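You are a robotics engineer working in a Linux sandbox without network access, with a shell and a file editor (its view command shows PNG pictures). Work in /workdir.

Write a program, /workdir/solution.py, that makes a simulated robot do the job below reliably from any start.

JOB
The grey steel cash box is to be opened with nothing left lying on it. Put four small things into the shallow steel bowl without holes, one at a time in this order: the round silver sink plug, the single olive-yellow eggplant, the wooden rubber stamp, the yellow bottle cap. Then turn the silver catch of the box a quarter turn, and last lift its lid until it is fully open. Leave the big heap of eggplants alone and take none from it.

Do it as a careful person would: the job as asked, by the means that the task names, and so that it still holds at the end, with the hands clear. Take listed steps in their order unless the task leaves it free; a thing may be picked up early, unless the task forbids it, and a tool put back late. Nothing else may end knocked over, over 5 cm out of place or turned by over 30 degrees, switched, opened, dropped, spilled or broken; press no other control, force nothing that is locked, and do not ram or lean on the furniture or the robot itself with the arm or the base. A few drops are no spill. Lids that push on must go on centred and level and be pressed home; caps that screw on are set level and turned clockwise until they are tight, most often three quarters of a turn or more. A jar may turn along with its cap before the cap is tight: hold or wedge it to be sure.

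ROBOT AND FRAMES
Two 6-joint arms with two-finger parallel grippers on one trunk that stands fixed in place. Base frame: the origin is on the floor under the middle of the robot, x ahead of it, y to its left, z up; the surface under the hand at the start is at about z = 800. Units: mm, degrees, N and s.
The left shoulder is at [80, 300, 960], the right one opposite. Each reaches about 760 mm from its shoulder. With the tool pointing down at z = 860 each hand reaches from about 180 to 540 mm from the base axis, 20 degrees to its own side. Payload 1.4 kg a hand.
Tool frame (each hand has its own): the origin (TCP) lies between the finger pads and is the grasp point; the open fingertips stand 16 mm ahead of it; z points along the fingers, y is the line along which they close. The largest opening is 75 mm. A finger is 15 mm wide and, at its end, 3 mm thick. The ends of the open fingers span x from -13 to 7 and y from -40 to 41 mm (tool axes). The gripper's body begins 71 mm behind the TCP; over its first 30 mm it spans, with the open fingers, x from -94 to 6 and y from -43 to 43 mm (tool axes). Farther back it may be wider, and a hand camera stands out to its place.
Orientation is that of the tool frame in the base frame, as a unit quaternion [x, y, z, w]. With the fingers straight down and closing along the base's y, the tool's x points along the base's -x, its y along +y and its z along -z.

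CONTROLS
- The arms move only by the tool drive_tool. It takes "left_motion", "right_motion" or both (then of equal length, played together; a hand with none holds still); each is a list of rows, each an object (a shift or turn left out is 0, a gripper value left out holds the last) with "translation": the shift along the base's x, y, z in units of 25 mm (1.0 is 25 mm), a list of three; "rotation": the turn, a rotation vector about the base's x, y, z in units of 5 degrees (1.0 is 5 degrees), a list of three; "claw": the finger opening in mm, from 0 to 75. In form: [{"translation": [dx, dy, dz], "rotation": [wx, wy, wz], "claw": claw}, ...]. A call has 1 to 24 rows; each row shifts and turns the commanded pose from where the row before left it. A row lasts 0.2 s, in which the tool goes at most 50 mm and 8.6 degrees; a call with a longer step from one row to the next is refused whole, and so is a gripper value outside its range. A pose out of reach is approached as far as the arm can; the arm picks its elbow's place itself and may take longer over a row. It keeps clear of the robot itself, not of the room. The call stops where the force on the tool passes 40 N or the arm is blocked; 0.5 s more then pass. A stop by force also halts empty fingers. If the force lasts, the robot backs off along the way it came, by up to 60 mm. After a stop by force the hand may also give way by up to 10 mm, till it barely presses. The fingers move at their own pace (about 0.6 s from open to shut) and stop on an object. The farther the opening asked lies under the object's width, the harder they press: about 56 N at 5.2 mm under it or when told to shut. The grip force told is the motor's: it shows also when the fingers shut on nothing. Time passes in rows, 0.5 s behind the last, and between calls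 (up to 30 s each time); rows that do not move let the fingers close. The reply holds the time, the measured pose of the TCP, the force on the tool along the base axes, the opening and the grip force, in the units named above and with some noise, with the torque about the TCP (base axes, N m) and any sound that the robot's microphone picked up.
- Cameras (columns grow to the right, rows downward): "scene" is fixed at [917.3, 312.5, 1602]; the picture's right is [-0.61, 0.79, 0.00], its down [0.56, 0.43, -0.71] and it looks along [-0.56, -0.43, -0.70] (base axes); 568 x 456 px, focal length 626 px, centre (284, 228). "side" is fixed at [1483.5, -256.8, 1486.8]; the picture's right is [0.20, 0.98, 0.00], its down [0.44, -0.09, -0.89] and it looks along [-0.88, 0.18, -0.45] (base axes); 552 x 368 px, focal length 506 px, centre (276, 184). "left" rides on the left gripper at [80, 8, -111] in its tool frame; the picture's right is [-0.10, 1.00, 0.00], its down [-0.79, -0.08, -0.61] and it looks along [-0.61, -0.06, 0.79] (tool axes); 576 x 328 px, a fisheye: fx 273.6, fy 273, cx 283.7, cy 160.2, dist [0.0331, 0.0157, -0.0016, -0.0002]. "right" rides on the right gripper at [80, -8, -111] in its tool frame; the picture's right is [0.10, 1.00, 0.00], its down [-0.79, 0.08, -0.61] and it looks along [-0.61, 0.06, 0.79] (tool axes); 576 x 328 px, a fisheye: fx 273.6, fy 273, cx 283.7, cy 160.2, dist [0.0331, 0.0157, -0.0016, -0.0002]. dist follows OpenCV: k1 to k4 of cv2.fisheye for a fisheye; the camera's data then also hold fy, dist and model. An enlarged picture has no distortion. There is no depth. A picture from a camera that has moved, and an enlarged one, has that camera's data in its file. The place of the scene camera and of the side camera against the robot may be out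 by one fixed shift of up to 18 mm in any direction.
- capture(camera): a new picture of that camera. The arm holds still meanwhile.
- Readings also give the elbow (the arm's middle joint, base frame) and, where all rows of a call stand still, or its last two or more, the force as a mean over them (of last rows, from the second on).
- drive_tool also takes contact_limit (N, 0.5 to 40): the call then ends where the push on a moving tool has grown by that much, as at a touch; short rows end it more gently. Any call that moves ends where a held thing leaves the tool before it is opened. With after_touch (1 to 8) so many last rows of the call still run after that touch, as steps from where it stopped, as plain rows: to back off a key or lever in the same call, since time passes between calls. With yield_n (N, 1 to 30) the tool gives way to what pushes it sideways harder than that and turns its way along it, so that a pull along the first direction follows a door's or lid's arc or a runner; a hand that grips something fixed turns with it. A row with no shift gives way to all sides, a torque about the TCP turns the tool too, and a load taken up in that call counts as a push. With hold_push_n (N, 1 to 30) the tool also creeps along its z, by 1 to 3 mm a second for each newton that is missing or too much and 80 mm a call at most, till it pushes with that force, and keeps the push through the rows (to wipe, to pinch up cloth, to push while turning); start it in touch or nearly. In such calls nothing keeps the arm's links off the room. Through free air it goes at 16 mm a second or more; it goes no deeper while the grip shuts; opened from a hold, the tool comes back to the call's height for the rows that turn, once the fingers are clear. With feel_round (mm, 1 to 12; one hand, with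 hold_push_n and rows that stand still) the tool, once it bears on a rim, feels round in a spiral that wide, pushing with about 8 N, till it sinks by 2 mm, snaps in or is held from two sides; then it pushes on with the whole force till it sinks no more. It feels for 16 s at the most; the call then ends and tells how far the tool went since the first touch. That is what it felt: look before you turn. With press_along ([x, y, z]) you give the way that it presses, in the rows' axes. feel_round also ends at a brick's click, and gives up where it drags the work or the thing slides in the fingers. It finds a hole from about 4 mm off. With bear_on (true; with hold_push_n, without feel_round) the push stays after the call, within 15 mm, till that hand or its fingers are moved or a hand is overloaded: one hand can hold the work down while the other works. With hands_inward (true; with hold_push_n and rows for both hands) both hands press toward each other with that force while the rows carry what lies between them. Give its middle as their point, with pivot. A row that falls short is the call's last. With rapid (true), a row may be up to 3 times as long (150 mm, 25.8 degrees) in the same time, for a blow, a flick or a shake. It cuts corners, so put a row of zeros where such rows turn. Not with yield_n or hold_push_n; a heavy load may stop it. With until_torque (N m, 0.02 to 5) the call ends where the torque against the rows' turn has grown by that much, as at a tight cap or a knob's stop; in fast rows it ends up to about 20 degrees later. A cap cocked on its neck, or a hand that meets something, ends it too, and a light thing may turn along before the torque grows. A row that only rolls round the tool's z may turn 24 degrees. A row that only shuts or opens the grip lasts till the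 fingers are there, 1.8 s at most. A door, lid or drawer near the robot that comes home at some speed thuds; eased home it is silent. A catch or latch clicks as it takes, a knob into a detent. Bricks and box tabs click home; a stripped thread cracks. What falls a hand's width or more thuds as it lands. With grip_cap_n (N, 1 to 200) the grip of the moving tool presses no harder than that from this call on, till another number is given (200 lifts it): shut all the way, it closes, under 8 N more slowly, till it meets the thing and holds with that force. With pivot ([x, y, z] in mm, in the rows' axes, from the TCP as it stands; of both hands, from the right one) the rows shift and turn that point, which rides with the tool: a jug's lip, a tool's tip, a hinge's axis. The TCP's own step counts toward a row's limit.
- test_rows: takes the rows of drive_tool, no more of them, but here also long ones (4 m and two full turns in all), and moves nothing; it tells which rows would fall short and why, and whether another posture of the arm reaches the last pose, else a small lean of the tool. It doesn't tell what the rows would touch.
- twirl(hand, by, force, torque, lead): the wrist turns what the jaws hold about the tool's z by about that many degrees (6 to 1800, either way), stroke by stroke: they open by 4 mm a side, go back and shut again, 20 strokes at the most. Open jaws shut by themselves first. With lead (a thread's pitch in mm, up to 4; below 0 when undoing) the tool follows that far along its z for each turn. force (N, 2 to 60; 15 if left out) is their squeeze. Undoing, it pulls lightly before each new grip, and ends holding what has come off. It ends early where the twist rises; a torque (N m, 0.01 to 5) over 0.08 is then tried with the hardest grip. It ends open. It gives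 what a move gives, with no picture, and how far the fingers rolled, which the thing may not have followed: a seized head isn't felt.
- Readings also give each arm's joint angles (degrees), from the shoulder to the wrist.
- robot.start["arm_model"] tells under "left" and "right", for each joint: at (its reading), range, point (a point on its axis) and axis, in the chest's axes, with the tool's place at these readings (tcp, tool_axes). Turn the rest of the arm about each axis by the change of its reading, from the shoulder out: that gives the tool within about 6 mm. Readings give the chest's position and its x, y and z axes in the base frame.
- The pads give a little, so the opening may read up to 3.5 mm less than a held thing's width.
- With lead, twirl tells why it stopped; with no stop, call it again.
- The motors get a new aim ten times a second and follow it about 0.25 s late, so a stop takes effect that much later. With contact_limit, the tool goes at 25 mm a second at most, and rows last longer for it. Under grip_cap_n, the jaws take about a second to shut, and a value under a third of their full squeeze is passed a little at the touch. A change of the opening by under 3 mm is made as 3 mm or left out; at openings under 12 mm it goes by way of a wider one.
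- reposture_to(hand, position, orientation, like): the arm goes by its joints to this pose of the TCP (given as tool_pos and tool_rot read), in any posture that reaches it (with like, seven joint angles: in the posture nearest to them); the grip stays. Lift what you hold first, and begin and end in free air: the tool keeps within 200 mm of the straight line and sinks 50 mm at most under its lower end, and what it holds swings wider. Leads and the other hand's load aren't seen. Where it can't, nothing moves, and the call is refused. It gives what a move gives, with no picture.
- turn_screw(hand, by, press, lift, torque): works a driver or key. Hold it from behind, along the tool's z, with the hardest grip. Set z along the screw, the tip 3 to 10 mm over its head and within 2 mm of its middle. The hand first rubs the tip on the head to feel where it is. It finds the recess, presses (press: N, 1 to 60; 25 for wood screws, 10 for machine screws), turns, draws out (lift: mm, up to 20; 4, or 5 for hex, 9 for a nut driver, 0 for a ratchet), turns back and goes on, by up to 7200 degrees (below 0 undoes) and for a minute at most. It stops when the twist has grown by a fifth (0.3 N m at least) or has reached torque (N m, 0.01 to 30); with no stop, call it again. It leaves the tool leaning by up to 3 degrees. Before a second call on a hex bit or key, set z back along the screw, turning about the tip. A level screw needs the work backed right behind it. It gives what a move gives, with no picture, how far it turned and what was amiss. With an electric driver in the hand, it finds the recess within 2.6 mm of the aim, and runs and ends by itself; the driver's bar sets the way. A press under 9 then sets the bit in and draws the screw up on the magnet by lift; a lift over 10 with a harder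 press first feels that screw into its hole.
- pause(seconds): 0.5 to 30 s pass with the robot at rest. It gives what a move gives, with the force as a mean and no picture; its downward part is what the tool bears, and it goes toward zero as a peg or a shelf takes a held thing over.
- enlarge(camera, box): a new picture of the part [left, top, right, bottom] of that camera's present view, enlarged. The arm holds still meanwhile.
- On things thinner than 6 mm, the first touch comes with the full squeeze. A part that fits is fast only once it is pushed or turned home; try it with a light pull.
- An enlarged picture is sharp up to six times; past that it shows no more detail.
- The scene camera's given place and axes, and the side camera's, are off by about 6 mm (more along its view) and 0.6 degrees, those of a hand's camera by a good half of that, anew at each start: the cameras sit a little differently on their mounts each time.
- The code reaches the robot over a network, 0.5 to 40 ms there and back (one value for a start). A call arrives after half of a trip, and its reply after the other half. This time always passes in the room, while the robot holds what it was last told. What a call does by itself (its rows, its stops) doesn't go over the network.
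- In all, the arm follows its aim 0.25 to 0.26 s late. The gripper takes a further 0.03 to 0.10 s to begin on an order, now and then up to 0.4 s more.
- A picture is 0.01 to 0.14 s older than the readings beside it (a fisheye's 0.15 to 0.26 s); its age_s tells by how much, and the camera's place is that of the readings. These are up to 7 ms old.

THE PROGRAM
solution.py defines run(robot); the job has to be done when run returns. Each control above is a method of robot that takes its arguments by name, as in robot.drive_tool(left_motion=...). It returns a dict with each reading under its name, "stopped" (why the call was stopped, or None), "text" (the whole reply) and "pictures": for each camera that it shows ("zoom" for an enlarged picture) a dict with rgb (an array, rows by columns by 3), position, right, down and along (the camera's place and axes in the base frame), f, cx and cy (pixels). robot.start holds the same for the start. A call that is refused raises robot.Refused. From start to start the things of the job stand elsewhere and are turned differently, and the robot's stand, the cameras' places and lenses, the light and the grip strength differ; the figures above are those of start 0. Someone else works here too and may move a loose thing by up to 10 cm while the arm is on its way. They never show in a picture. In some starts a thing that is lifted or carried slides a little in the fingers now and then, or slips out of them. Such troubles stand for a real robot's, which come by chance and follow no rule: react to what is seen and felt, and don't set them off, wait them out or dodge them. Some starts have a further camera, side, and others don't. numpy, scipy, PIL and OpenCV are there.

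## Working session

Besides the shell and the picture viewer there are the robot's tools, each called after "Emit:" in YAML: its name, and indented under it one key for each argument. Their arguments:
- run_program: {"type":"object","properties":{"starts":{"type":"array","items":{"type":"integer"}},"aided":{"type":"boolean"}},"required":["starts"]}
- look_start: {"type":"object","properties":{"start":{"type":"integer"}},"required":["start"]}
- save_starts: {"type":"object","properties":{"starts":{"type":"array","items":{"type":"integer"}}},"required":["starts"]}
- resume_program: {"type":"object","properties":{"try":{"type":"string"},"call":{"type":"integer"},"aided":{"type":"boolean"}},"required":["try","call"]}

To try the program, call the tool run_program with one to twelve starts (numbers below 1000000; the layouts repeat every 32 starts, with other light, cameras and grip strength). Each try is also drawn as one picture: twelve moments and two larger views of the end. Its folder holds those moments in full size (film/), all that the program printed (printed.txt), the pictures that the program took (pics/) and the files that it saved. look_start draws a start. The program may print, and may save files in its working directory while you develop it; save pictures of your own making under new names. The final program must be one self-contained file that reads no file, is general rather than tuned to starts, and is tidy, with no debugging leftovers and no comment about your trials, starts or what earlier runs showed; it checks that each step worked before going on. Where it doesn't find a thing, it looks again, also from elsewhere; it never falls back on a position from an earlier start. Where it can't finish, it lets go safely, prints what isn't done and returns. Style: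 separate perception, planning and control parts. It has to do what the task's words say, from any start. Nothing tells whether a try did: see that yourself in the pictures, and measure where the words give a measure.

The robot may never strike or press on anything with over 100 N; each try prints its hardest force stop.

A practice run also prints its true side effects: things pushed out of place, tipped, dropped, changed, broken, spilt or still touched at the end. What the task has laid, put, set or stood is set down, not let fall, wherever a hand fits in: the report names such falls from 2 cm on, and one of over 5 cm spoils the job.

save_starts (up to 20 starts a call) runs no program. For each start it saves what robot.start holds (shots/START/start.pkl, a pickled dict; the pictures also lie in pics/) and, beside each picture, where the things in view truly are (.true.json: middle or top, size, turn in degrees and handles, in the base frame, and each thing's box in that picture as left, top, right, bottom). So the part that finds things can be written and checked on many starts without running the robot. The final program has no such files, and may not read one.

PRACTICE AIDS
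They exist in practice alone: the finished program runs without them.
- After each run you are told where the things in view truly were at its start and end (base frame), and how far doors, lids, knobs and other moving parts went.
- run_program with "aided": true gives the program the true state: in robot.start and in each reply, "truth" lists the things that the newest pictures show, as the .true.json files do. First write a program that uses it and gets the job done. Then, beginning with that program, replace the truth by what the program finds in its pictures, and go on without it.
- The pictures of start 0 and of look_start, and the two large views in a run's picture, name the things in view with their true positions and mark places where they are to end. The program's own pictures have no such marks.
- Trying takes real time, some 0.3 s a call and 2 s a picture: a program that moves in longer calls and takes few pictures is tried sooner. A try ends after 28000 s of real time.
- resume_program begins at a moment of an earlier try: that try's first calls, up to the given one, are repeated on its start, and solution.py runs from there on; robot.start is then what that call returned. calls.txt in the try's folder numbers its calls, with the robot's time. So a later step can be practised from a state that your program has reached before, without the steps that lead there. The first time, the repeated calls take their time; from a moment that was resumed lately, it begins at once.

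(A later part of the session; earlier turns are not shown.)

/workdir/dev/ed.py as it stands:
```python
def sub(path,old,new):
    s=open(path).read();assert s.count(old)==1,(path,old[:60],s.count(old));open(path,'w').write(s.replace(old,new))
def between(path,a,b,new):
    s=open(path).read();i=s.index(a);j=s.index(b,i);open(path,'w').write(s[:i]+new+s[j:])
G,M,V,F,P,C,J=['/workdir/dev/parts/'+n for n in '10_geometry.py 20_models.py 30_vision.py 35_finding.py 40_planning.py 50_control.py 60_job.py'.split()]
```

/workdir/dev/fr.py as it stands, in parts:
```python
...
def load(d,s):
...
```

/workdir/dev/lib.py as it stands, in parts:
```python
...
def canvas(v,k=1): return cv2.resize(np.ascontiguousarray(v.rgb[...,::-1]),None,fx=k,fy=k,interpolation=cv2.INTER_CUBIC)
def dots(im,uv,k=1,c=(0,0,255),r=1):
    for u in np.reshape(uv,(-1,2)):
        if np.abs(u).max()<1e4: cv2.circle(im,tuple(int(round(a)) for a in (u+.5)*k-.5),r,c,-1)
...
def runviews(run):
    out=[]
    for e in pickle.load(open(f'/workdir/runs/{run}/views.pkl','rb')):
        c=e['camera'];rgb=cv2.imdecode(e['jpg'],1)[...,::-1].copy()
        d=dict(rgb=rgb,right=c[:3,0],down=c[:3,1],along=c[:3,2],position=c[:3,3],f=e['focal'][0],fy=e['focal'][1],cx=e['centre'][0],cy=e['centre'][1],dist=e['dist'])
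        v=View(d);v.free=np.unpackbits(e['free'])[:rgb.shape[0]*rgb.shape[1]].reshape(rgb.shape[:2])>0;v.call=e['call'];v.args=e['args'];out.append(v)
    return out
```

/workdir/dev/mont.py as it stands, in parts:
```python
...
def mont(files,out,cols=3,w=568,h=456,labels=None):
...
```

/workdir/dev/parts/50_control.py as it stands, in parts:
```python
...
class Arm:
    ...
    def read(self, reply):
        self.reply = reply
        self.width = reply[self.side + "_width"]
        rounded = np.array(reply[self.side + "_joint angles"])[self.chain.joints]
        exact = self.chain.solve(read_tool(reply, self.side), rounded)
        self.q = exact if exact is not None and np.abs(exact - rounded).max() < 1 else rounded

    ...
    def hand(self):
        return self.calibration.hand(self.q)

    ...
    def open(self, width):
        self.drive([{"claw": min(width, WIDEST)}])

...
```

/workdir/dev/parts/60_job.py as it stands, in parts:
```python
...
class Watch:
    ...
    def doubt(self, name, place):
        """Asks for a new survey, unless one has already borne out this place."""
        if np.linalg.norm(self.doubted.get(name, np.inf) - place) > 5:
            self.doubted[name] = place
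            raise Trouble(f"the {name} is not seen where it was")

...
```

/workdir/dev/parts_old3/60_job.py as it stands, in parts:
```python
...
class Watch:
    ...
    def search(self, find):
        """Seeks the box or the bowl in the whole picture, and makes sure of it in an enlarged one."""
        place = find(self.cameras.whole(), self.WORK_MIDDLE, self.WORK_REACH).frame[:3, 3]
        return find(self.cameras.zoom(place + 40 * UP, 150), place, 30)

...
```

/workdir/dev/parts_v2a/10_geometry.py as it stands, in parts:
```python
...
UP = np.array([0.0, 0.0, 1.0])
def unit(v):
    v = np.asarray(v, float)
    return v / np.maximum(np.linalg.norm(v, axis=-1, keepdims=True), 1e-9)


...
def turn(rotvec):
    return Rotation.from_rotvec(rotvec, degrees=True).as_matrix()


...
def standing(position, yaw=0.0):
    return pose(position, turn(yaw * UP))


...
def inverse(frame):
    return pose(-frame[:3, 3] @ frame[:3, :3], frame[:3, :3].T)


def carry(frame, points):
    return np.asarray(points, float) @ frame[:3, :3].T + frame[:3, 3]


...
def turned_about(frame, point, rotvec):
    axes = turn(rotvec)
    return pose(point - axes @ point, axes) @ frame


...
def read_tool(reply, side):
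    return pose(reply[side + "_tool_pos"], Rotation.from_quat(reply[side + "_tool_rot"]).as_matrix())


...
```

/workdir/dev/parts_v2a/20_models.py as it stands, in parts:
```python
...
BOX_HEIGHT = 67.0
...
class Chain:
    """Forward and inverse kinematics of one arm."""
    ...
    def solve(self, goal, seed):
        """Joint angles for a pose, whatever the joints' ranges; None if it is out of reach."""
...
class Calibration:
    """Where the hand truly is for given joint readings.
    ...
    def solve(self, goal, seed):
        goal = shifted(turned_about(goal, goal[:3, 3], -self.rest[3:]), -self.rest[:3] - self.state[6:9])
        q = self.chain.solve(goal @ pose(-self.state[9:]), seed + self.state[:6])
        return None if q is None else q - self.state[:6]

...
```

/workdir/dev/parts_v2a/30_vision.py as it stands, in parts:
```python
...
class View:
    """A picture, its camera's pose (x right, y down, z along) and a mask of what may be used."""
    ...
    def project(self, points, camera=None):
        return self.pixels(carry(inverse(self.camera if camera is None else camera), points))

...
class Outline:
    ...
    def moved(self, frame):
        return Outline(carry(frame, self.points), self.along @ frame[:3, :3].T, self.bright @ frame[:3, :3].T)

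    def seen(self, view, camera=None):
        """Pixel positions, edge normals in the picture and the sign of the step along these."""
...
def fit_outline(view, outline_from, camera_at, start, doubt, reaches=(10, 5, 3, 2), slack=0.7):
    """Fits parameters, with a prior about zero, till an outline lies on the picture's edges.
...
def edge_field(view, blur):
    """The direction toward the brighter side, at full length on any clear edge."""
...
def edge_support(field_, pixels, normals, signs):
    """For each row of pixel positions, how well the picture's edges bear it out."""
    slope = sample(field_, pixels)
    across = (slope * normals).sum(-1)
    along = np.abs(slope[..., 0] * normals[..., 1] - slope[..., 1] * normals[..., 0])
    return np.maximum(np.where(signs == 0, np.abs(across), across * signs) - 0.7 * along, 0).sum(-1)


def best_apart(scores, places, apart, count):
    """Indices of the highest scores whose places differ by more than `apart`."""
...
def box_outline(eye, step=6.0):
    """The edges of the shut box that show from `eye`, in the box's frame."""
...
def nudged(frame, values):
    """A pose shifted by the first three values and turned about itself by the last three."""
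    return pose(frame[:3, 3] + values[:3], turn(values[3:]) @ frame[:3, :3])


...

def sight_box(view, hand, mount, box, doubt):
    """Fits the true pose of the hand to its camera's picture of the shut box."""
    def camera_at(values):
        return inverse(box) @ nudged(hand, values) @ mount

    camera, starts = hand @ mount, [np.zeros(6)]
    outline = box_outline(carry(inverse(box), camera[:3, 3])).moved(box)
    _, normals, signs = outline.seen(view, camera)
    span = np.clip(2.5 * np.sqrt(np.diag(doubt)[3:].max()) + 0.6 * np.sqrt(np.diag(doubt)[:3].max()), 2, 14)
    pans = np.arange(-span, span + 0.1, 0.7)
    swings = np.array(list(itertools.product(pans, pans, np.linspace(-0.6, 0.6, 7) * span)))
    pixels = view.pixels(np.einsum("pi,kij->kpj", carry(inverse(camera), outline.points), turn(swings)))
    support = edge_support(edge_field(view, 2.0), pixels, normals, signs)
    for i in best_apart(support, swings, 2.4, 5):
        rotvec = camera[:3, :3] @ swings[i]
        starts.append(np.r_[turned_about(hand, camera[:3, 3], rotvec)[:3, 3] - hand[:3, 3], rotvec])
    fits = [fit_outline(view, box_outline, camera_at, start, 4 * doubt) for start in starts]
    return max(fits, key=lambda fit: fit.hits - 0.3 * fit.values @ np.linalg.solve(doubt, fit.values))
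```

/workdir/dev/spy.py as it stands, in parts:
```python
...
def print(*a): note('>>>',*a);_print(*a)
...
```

```bash
cd /workdir; cat dev/mont.py; grep -n "class Cameras" -A95 dev/parts/35_finding.py; cat > /tmp/o.py <<'E'
exec(open('/workdir/dev/lib.py').read())
Vs=runviews('029_start4001');B=standing([473.6,18.4,800],-120);ims=[]
start=pickle.load(open('runs/029_start4001/calls.pkl','rb'))
for k in (10,11,12,18):
    v=Vs[k];im=canvas(v,2);print(k,v.camera[:3,3],v.args)
    dots(im,v.project(box_outline(carry(inverse(B),v.eye)).moved(B).points),2,(0,0,255),2);ims.append(im)
mont(ims,'v/a.png',2,800,456,['10','11','12','18'])
E
python /tmp/o.py
```

```text
import sys,cv2,numpy as np
def mont(files,out,cols=3,w=568,h=456,labels=None):
    ims=[]
    for i,f in enumerate(files):
        im=cv2.imread(f) if isinstance(f,str) else f
        if im is None: im=np.zeros((h,w,3),np.uint8)
        s=min(w/im.shape[1],h/im.shape[0])
        im=cv2.resize(im,None,fx=s,fy=s,interpolation=cv2.INTER_AREA if s<1 else cv2.INTER_CUBIC)
        c=np.zeros((h,w,3),np.uint8); c[:im.shape[0],:im.shape[1]]=im[:h,:w]
        lab=labels[i] if labels else (f[-28:] if isinstance(f,str) else str(i))
        cv2.putText(c,str(lab),(4,16),cv2.FONT_HERSHEY_SIMPLEX,0.5,(0,0,0),3);cv2.putText(c,str(lab),(4,16),cv2.FONT_HERSHEY_SIMPLEX,0.5,(0,255,255),1)
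        ims.append(c)
    while len(ims)%cols: ims.append(np.zeros((h,w,3),np.uint8))
    cv2.imwrite(out,np.vstack([np.hstack(ims[i:i+cols]) for i in range(0,len(ims),cols)]))
if __name__=='__main__':
    mont(sys.argv[5:],sys.argv[1],int(sys.argv[2]),int(sys.argv[3]),int(sys.argv[4]))
168:class Cameras:
169-    """Takes pictures: with a fixed camera, placed by the box that it sees, or with a hand's."""
170-
171-    def __init__(self, robot):
172-        self.robot = robot
173-        self.fixed = [name for name in ("scene", "side") if name in robot.start["pictures"]]
174-        self.name, self.correction, self.first = None, np.eye(4), {}
175-        self.mounts = {side: self.mount(side) for side in ("left", "right")}
176-
177-    def mount(self, side):
178-        view = View(self.robot.start["pictures"][side])
179-        given = inverse(read_tool(self.robot.start, side)) @ view.camera
180-        found, share = find_mount(view, given)
181-        return found if share > 0.5 else given
182-
183-    def choose(self, name):
184-        self.name, self.correction = name, np.eye(4)
185-
186-    def level_by(self, box):
187-        """Corrects the fixed camera so that the box stands level on the table; gives its pose then."""
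188-        level = standing(np.r_[box[:2, 3], TABLE_Z], bearing(box[:3, 0]))
189-        self.correction = level @ inverse(box) @ self.correction
190-        return level
191-
192-    def corrected(self, picture):
193-        view = View(picture)
194-        view.camera = self.correction @ view.camera
195-        return view
196-
197-    def whole(self):
198-        view = self.corrected(self.robot.capture(camera=self.name)["pictures"][self.name])
199-        self.first.setdefault(self.name, view.smooth)
200-        return view
201-
202-    def changes(self):
203-        """The whole picture, masked to what has changed since the first one."""
204-        view = self.whole()
205-        view.free = cv2.GaussianBlur(np.abs(view.smooth - self.first[self.name]).max(2), (0, 0), 1.5) > 14
206-        return view
207-
208-    def zoom(self, point, radius):
209-        whole = self.corrected(self.robot.start["pictures"][self.name])
210-        middle, half = np.clip(whole.project(point), 0, whole.size), radius * whole.scale(point)
211-        box = np.r_[np.maximum(middle - half, 0), np.minimum(middle + half, whole.size)]
212-        return self.corrected(self.robot.enlarge(camera=self.name, box=box.astype(int).tolist())["pictures"]["zoom"])
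213-
214-    def from_hand(self, side, hand, opening):
215-        view = View(self.robot.capture(camera=side)["pictures"][side])
216-        view.camera = hand @ self.mounts[side]
217-        return view.without(placed(hand, [*finger_parts(opening), KNUCKLES]), 4)
10 [ 300.9 -110.9 1041.5] ['right', array([[ -0.8,  -0.6,   0.2, 382.4],
       [ -0.6,   0.8,   0.2, -35.9],
       [ -0.3,   0. ,  -1. , 951.2],
       [  0. ,   0. ,   0. ,   1. ]]), 75.0]
11 [ 358.9 -166.8 1043.2] ['right', array([[ -0.5,  -0.8,   0.1, 410.6],
       [ -0.8,   0.5,   0.2, -70.1],
       [ -0.3,  -0. ,  -1. , 951.6],
       [  0. ,   0. ,   0. ,   1. ]]), 75.0]
12 [ 357.6 -104.3 1046.3] ['right', array([[ -0.8,  -0.6,   0.1, 435.6],
       [ -0.6,   0.8,   0.1, -39.2],
       [ -0.2,   0. ,  -1. , 945.8],
       [  0. ,   0. ,   0. ,   1. ]]), 75.0]
18 [ 361.9 -102.1 1045.5] ['right', array([[ -0.8,  -0.6,   0.2, 442.3],
       [ -0.6,   0.8,   0.1, -34.8],
       [ -0.2,   0. ,  -1. , 948.4],
       [  0. ,   0. ,   0. ,   1. ]]), 75.0]
```

View /workdir/v/a.png

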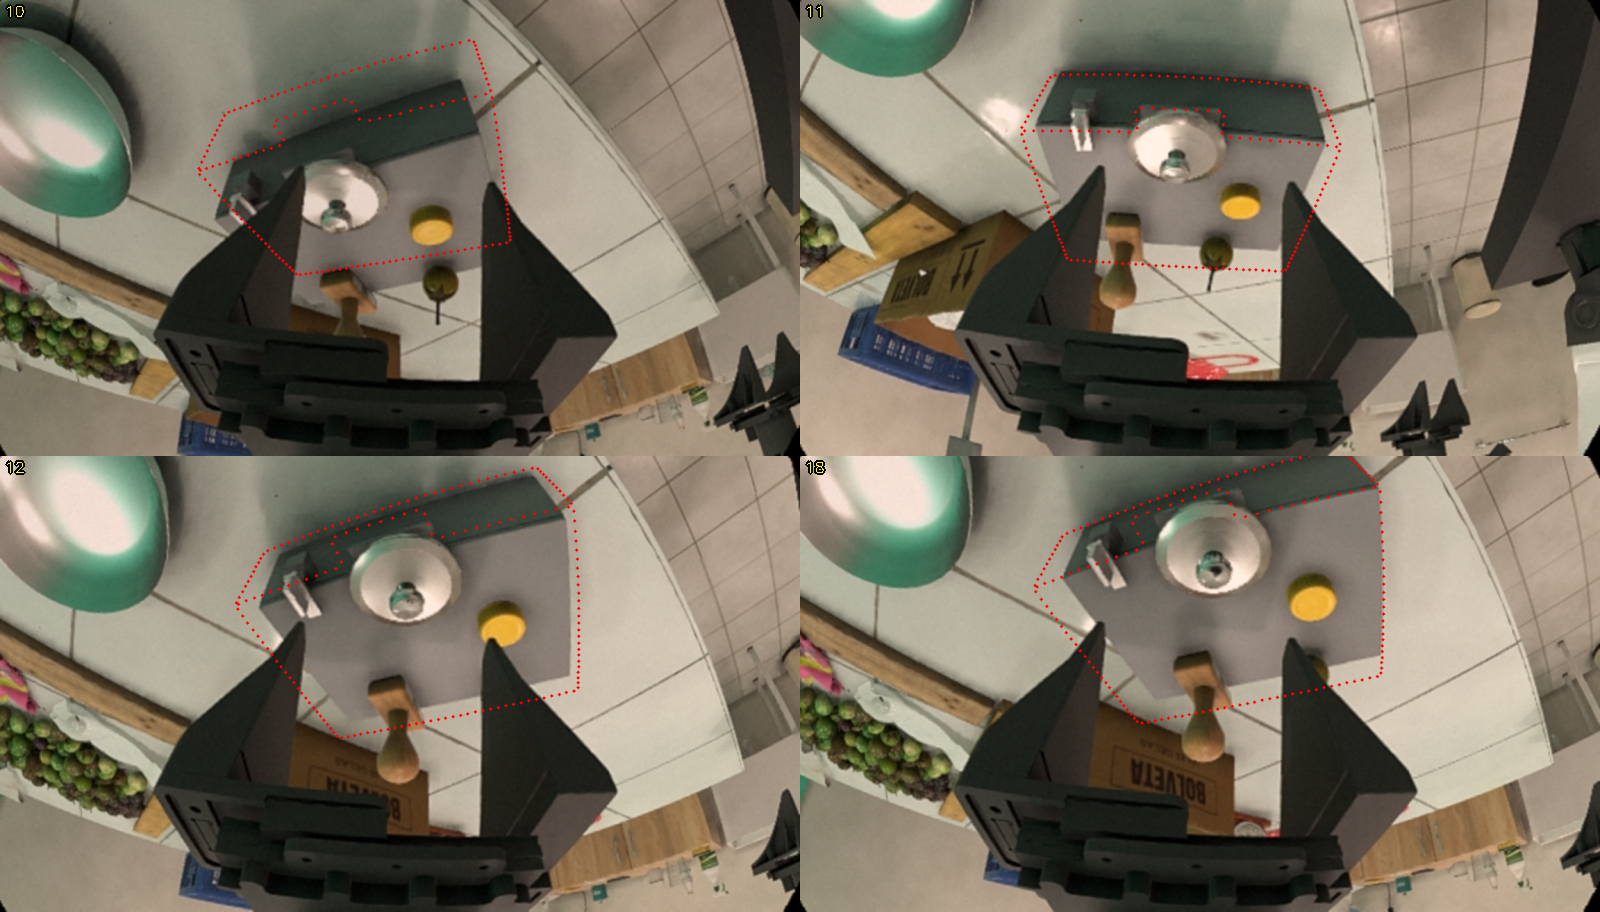

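```bash
cd /workdir; cat > dev/mksights.py <<'E'
exec(open('/workdir/dev/lib.py').read())
import re
start=pickle.load(open('/workdir/shots/0/start.pkl','rb'))
chains={s:Chain(start['arm_model'][s],np.array(start['chest position'])) for s in ('left','right')}
out=[]
for d in sorted(glob.glob('/workdir/runs/0*')):
    if not os.path.exists(d+'/views.pkl') or not os.path.exists(d+'/log.txt'): continue
    run=os.path.basename(d)
    if int(run[:3])<12: continue
    VV=pickle.load(open(d+'/views.pkl','rb'));L=pickle.load(open(d+'/calls.pkl','rb'));box=None;n={'left':0,'right':0}
    for l in open(d+'/log.txt'):
        m=re.search(r'(face_box|fit_box) .*=> \[(.*?)\] yaw (\S+) up \S+ s (\S+)',l)
        if m and float(m[4])>0.48: p=np.array(m[2].split(),float);box=standing([p[0],p[1],800],float(m[3]))
        m=re.search(r'sight_box v(\d+) .* sd\[(.*?)\] => \[(.*?)\] (\d+)/(\d+)',l)
        if m:
            e=VV[int(m[1])];side,hand=e['args'][0],e['args'][1]
            k=e['call']-1
            while side+'_joint angles' not in L[k][2]: k-=1
            r=L[k][2];q=np.array(r[side+'_joint angles'])[chains[side].joints]
            out.append(dict(run=run,v=int(m[1]),e=e,side=side,hand=hand,read=read_tool(r,side),q=q,box=box,n=n[side],sd=np.array(m[2].split(),float),values=np.array(m[3].split(),float),hits=int(m[4]),count=int(m[5]),doubt=Calibration(chains[side]).doubt(q)));n[side]+=1
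pickle.dump(out,open('/tmp/sights.pkl','wb'))
print(len(out),len({o['run'] for o in out}))
for n in (0,1,2):
    s=np.array([o['hits']/max(o['count'],1) for o in out if min(o['n'],2)==n]);print(n,len(s),np.percentile(s*100,[0,1,2,5,10,25,50,90]))
for o in sorted(out,key=lambda o:o['hits']/max(o['count'],1))[:40]: print(o['run'],o['v'],o['side'],o['n'],o['hits'],o['count'],o['values'])
E
python dev/mksights.py
```

```text
1740 75
0 147 [50.4 62.  64.3 67.7 69.2 72.  79.2 85.2]
1 147 [44.7 62.9 63.6 67.  70.3 72.9 78.4 85.1]
2 1446 [ 0.   0.  42.2 51.9 58.  65.  73.2 89.1]
017_start201 50 right 17 0 0 [0. 0. 0. 0. 0. 0.]
017_start201 54 left 6 0 0 [0. 0. 0. 0. 0. 0.]
017_start201 55 left 7 0 0 [0. 0. 0. 0. 0. 0.]
017_start201 62 left 8 0 0 [0. 0. 0. 0. 0. 0.]
017_start201 63 left 9 0 0 [0. 0. 0. 0. 0. 0.]
017_start201 88 right 30 0 0 [0. 0. 0. 0. 0. 0.]
017_start201 95 left 14 0 0 [0. 0. 0. 0. 0. 0.]
017_start201 96 left 15 0 0 [0. 0. 0. 0. 0. 0.]
017_start201 103 left 16 0 0 [0. 0. 0. 0. 0. 0.]
017_start201 104 left 17 0 0 [0. 0. 0. 0. 0. 0.]
017_start201 111 left 18 0 0 [0. 0. 0. 0. 0. 0.]
017_start201 112 left 19 0 0 [0. 0. 0. 0. 0. 0.]
017_start203 72 left 15 0 0 [0. 0. 0. 0. 0. 0.]
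017_start203 73 left 16 0 0 [0. 0. 0. 0. 0. 0.]
017_start203 95 left 21 0 0 [0. 0. 0. 0. 0. 0.]
017_start203 96 left 22 0 0 [0. 0. 0. 0. 0. 0.]
017_start203 157 left 35 0 0 [0. 0. 0. 0. 0. 0.]
017_start203 184 left 42 0 0 [0. 0. 0. 0. 0. 0.]
017_start203 185 left 43 0 0 [0. 0. 0. 0. 0. 0.]
017_start206 64 right 22 0 0 [0. 0. 0. 0. 0. 0.]
017_start206 71 right 25 0 0 [0. 0. 0. 0. 0. 0.]
029_start3099 21 right 4 0 0 [0. 0. 0. 0. 0. 0.]
029_start4002 28 right 5 0 0 [0. 0. 0. 0. 0. 0.]
029_start4006 51 right 15 0 0 [0. 0. 0. 0. 0. 0.]
029_start4006 54 right 16 0 0 [0. 0. 0. 0. 0. 0.]
017_start204 20 right 4 17 47 [0.7 2.8 2.2 0.4 0.  0.4]
015_start6 153 left 22 37 91 [ 1.1  1.   1.3 -0.4  0.  -0. ]
029_start4001 21 right 5 62 149 [-1.5 -0.9 -1.5  0.8 -0.3 -0.2]
015_start6 84 left 10 39 93 [ 1.2  1.8  1.3 -0.3 -0.1  0. ]
029_start4001 27 right 7 62 147 [-1.1 -1.  -1.9  0.9 -0.1 -0. ]
029_start4001 18 right 4 63 149 [-0.5 -0.8 -1.9  0.9  0.  -0.1]
029_start4001 24 right 6 63 148 [-0.9 -1.  -1.4  0.8 -0.  -0.1]
015_start6 107 left 14 41 96 [ 1.8  1.8  1.  -0.5 -0.  -0.2]
029_start4001 15 right 3 62 145 [-1.3 -1.7 -1.   0.9 -0.3 -0. ]
015_start6 38 left 2 39 91 [-0.5 -0.3  0.2  0.   0.1 -0.3]
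015_start6 147 right 58 63 147 [-0.1 -0.9  1.3 -0.2 -0.2 -0. ]
015_start6 124 right 48 64 149 [-0.9 -1.1  1.7 -0.4  0.1 -0.1]
015_start6 61 left 6 41 94 [ 1.   2.2  1.  -0.4  0.  -0.1]
015_start6 176 left 26 41 93 [ 1.1  1.7  0.7 -0.3 -0.   0. ]
029_start4001 11 right 1 63 141 [1.9 1.2 1.1 0.1 0.  0.4]
```

```bash
cd /workdir; cat > dev/ts.py <<'E'
exec(open('/workdir/dev/lib.py').read())
S=pickle.load(open('/tmp/sights.pkl','rb'))
def mk(e):
    c=e['camera'];rgb=cv2.imdecode(e['jpg'],1)[...,::-1].copy()
    v=View(dict(rgb=rgb,right=c[:3,0],down=c[:3,1],along=c[:3,2],position=c[:3,3],f=e['focal'][0],fy=e['focal'][1],cx=e['centre'][0],cy=e['centre'][1],dist=e['dist']))
    v.free=np.unpackbits(e['free'])[:rgb.shape[0]*rgb.shape[1]].reshape(rgb.shape[:2])>0;return v
def case(o):
    v=mk(o['e']);return v,inverse(o['hand'])@v.camera
E
cat > /tmp/o.py <<'E'
exec(open('/workdir/dev/ts.py').read())
ims=[]
for o in S:
    if o['run']=='029_start4001' and o['v'] in (10,11,12):
        v,mount=case(o);hand,box,doubt=o['read'],o['box'],o['doubt']
        f=sight_box(v,hand,mount,box,doubt);print(o['v'],'fresh',f.values,f.hits,f.count)
        def camera_at(values): return inverse(box)@nudged(hand,values)@mount
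        sight=unit((hand@mount)[:3,3]-carry(box,[0,0,50]))
        for d in (-12,12,24):
            g=fit_outline(v,box_outline,camera_at,f.values+np.r_[d*sight,0,0,0],4*doubt);print('   ',d,g.values,g.hits,g.count,g.values@np.linalg.solve(doubt,g.values))
        if o['v']==10:
          for x in (f,g):
            im=canvas(v,2);c=nudged(hand,x.values)@mount
            dots(im,v.project(box_outline(carry(inverse(box),c[:3,3])).moved(box).points,c),2,(0,0,255),2);ims.append(im)
mont(ims,'v/a.png',2,800,456)
E
python /tmp/o.py
```

```text
10 fresh [-10.5  -2.9 -19.8  -2.1   5.5  -3.1] 63.42854068930799 106
    -12 [ -9.4  -1.  -22.1  -2.4   5.8  -3.1] 61.83692103196059 105 6.47444671706541
    12 [-16.9  -3.2 -17.3  -2.4   2.9  -4.7] 60.16807947155701 109 4.674028285486654
    24 [-24.3  -2.8 -13.8  -3.    0.8  -5.8] 62.897067256545974 112 6.007656146802794
11 fresh [-20.6  -7.9 -10.3   0.2   5.   -2.6] 72.87209514173188 141
    -12 [-12.8 -12.6  -9.9   1.3   7.4  -0.5] 73.15253376479025 142 4.9341542766412765
    12 [-22.7 -19.9  -3.2   1.9   4.   -2.5] 117.48006994349622 142 3.3584319099344637
    24 [-22.7 -19.9  -3.2   1.9   4.   -2.5] 117.80037350435909 142 3.3648011053052187
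12 fresh [-18.  -14.4 -10.1   1.2   4.6  -2.7] 80.64764514719202 157
    -12 [-20.2 -20.9  -2.3   1.9   3.6  -3. ] 131.186757236878 159 3.4028839167550453
    12 [-20.2 -20.9  -2.3   1.9   3.6  -3. ] 131.07210464471487 159 3.394826810495929
    24 [-20.2 -20.9  -2.3   1.9   3.6  -3. ] 131.03156830110544 159 3.396403654681046
```

View /workdir/v/a.png

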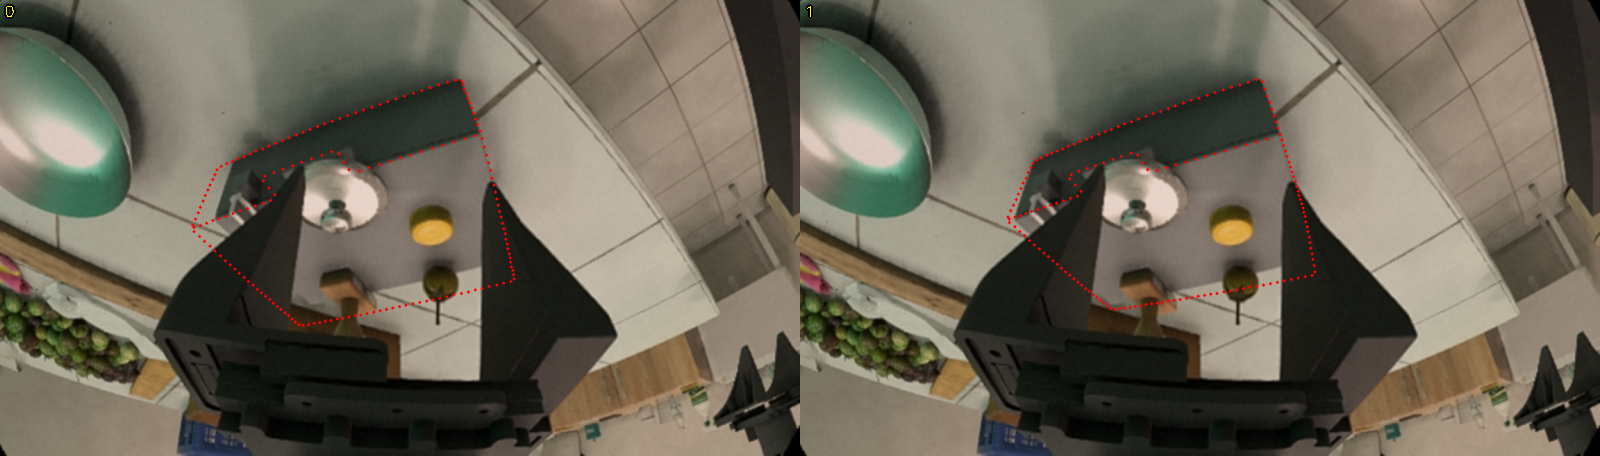

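```bash
cd /workdir; cat > /tmp/e3.py <<'E'
exec(open('/workdir/dev/ed.py').read())
s=open(V).read();i=s.index('def sight_box')
s=s[:i]+'''def likely_hands(view, hand, mount, box, span, count):
    """Nudges of the hand that swing its camera, by up to `span` degrees, till the box's outline meets edges."""
    camera = hand @ mount
    outline = box_outline(carry(inverse(box), camera[:3, 3])).moved(box)
    _, normals, signs = outline.seen(view, camera)
    pans = np.arange(-span, span + 0.1, 0.7)
    swings = np.array(list(itertools.product(pans, pans, np.linspace(-0.6, 0.6, 7) * span)))
    pixels = view.pixels(np.einsum("pi,kij->kpj", carry(inverse(camera), outline.points), turn(swings)))
    support = edge_support(edge_field(view, 2.0), pixels, normals, signs)
    return [np.r_[turned_about(hand, camera[:3, 3], rotvec)[:3, 3] - hand[:3, 3], rotvec]
            for rotvec in swings[best_apart(support, swings, 2.4, count)] @ camera[:3, :3].T]


def sight_box(view, hand, mount, box, doubt):
    """Fits the true pose of the hand to its camera's picture of the shut box."""
    def fit_from(start):
        return fit_outline(view, box_outline, lambda values: inverse(box) @ nudged(hand, values) @ mount,
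                           start, 4 * doubt)

    def merit(fit):
        return fit.hits - 0.3 * fit.values @ np.linalg.solve(doubt, fit.values)

    shift, swing = np.sqrt(np.diag(doubt)).reshape(2, 3).max(1)
    span, starts = np.clip(2.5 * swing + 0.6 * shift, 2, 14), [np.zeros(6)]
    back = np.r_[unit((hand @ mount)[:3, 3] - carry(box, BOX_HEIGHT * UP)), 0, 0, 0]
    for step in (0, -16, 16, -32, 32) if shift > 8 else (0,):
        starts += [step * back + nudge for nudge in likely_hands(view, nudged(hand, step * back), mount, box, span, 4)]
    best = max(map(fit_from, starts), key=merit)
    return max([best] + [fit_from(best.values + step * back) for step in (-10, 10)], key=merit)
'''
open(V,'w').write(s)
E
cp dev/parts/30_vision.py /tmp/vision_old.py; python /tmp/e3.py
cat > /tmp/tsb.py <<'E'
exec(open('/workdir/dev/ts.py').read())
new=sight_box
src=open('/tmp/vision_old.py').read();exec(src[src.index('def sight_box'):]);old=sight_box
part=int(sys.argv[1]);rng=np.random.default_rng(part);res=[]
first=[o for o in S if o['n']<2]
for o in first[part::2]:
    v,mount=case(o);box,doubt=o['box'],o['doubt']
    t=time.process_time();f=new(v,o['read'],mount,box,doubt);t=time.process_time()-t
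    true=nudged(o['read'],f.values)
    off=rng.multivariate_normal(np.zeros(6),doubt*0.8);hand=nudged(true,off)
    a,b=old(v,hand,mount,box,doubt),new(v,hand,mount,box,doubt)
    e=[np.linalg.norm(nudged(hand,x.values)[:3,3]-true[:3,3]) for x in (a,b)]
    res.append((t,*e,f.hits-o['hits']))
    if e[1]>5 or abs(f.hits-o['hits'])>8 or f.share<0.6: print(o['run'],o['v'],o['side'],'logged',o['hits'],o['count'],'new',round(f.hits),f.values,'| off',off,'err',np.array(e),'share',round(a.share,2),round(b.share,2),flush=True)
res=np.array(res);print(len(res),'cpu',res[:,0].mean(),'old wrong',(res[:,1]>5).sum(),'new wrong',(res[:,2]>5).sum())
E
export OMP_NUM_THREADS=1 OPENBLAS_NUM_THREADS=1; (timeout 560 python /tmp/tsb.py 0 > /tmp/a0.txt 2>&1 &) ; timeout 560 python /tmp/tsb.py 1 > /tmp/a1.txt 2>&1; sleep 10; cat /tmp/a0.txt /tmp/a1.txt
```

```text
Traceback (most recent call last):
  File "/tmp/tsb.py", line 8, in <module>
    t=time.process_time();f=new(v,o['read'],mount,box,doubt);t=time.process_time()-t
                            ~~~^^^^^^^^^^^^^^^^^^^^^^^^^^^^^
  File "/workdir/dev/parts/30_vision.py", line 287, in sight_box
    back = np.r_[unit((hand @ mount)[:3, 3] - carry(box, BOX_HEIGHT * UP)), 0, 0, 0]
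                                              ~~~~~^^^^^^^^^^^^^^^^^^^^^^
  File "/workdir/dev/parts/10_geometry.py", line 73, in carry
    return np.asarray(points, float) @ frame[:3, :3].T + frame[:3, 3]
                                       ~~~~~^^^^^^^^
TypeError: 'NoneType' object is not subscriptable
Traceback (most recent call last):
  File "/tmp/tsb.py", line 8, in <module>
    t=time.process_time();f=new(v,o['read'],mount,box,doubt);t=time.process_time()-t
                            ~~~^^^^^^^^^^^^^^^^^^^^^^^^^^^^^
  File "/workdir/dev/parts/30_vision.py", line 287, in sight_box
    back = np.r_[unit((hand @ mount)[:3, 3] - carry(box, BOX_HEIGHT * UP)), 0, 0, 0]
                                              ~~~~~^^^^^^^^^^^^^^^^^^^^^^
  File "/workdir/dev/parts/10_geometry.py", line 73, in carry
    return np.asarray(points, float) @ frame[:3, :3].T + frame[:3, 3]
                                       ~~~~~^^^^^^^^
TypeError: 'NoneType' object is not subscriptable
```

```bash
cd /workdir; python - <<'E'
import pickle,collections
S=pickle.load(open('/tmp/sights.pkl','rb'));print(collections.Counter(o['run'] for o in S if o['box'] is None))
E
sed -i "s/first=\[o for o in S if o\['n'\]<2\]/first=[o for o in S if o['n']<2 and o['box'] is not None]/" /tmp/tsb.py
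export OMP_NUM_THREADS=1 OPENBLAS_NUM_THREADS=1; (timeout 560 python /tmp/tsb.py 0 > /tmp/a0.txt 2>&1 &) ; timeout 560 python /tmp/tsb.py 1 > /tmp/a1.txt 2>&1; sleep 10; cat /tmp/a0.txt /tmp/a1.txt
```

```text
Counter({'015_start3': 3, '015_start4': 3, '015_start5': 3, '015_start6': 3, '016_start131': 3, '016_start135': 3, '016_start137': 3, '016_start139': 3, '016_start141': 3, '016_start143': 3, '016_start145': 3, '016_start147': 3, '016_start149': 3, '016_start151': 3, '016_start153': 3})
017_start206 10 right logged 122 144 new 122 [-0.6 13.8  1.2  1.9 -1.8 -1.9] | off [-27.9   9.4  -6.3   2.6   5.6 -13.1] err [17.5  6.6] share 0.26 0.53
017_start203 24 left logged 95 139 new 96 [-12.3  15.5   0.2   1.    0.2   0.7] | off [  4.4 -12.7  20.9  -2.9  -2.2  12. ] err [37.1 18.1] share 0.23 0.34
```

```bash
cd /workdir; pgrep -af tsb.py; cat /tmp/a0.txt /tmp/a1.txt; grep -n "def likely_hands" dev/parts/30_vision.py; cat > /tmp/o.py <<'E'
exec(open('/workdir/dev/ts.py').read())
import cProfile,pstats
for o in S:
    if o['run']=='029_start4001' and o['v'] in (10,11,12):
        v,mount=case(o);t=time.process_time()
        f=sight_box(v,o['read'],mount,o['box'],o['doubt']);print(o['v'],'fresh',f.values,f.hits,f.count,time.process_time()-t)
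cProfile.run("sight_box(v,o['read'],mount,o['box'],o['doubt'])",'/tmp/prof');pstats.Stats('/tmp/prof').sort_stats('cumtime').print_stats(10)
E
OMP_NUM_THREADS=1 OPENBLAS_NUM_THREADS=1 python /tmp/o.py | cut -c1-150
```

```text
017_start206 10 right logged 122 144 new 122 [-0.6 13.8  1.2  1.9 -1.8 -1.9] | off [-27.9   9.4  -6.3   2.6   5.6 -13.1] err [17.5  6.6] share 0.26 0.53
017_start203 24 left logged 95 139 new 96 [-12.3  15.5   0.2   1.    0.2   0.7] | off [  4.4 -12.7  20.9  -2.9  -2.2  12. ] err [37.1 18.1] share 0.23 0.34
263:def likely_hands(view, hand, mount, box, span, count):
10 fresh [-20.1 -22.6  -1.7   1.6   3.8  -2.8] 92.31485026588317 114 2.086384486
11 fresh [-22.7 -19.9  -3.2   1.9   4.   -2.5] 118.87795827943549 142 2.0140055370000005
12 fresh [-20.2 -20.9  -2.3   1.9   3.6  -3. ] 131.72556689039897 159 1.971343976
Mon Dec 28 22:23:51 2026    /tmp/prof

         93826 function calls (93490 primitive calls) in 2.059 seconds

   Ordered by: cumulative time
   List reduced from 131 to 10 due to restriction <10>

   ncalls  tottime  percall  cumtime  percall filename:lineno(function)
        1    0.000    0.000    2.059    2.059 {built-in method builtins.exec}
        1    0.000    0.000    2.059    2.059 <string>:1(<module>)
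        1    0.004    0.004    2.059    2.059 /workdir/dev/parts/30_vision.py:276(sight_box)
        5    0.013    0.003    1.862    0.372 /workdir/dev/parts/30_vision.py:263(likely_hands)
      940    0.428    0.000    0.852    0.001 /workdir/dev/parts/30_vision.py:26(pixels)
        5    0.573    0.115    0.573    0.115 {built-in method numpy._core._multiarray_umath.c_einsum}
     2905    0.407    0.000    0.407    0.000 {method 'reduce' of 'numpy.ufunc' objects}
        5    0.142    0.028    0.394    0.079 /workdir/dev/parts/30_vision.py:184(edge_support)
```

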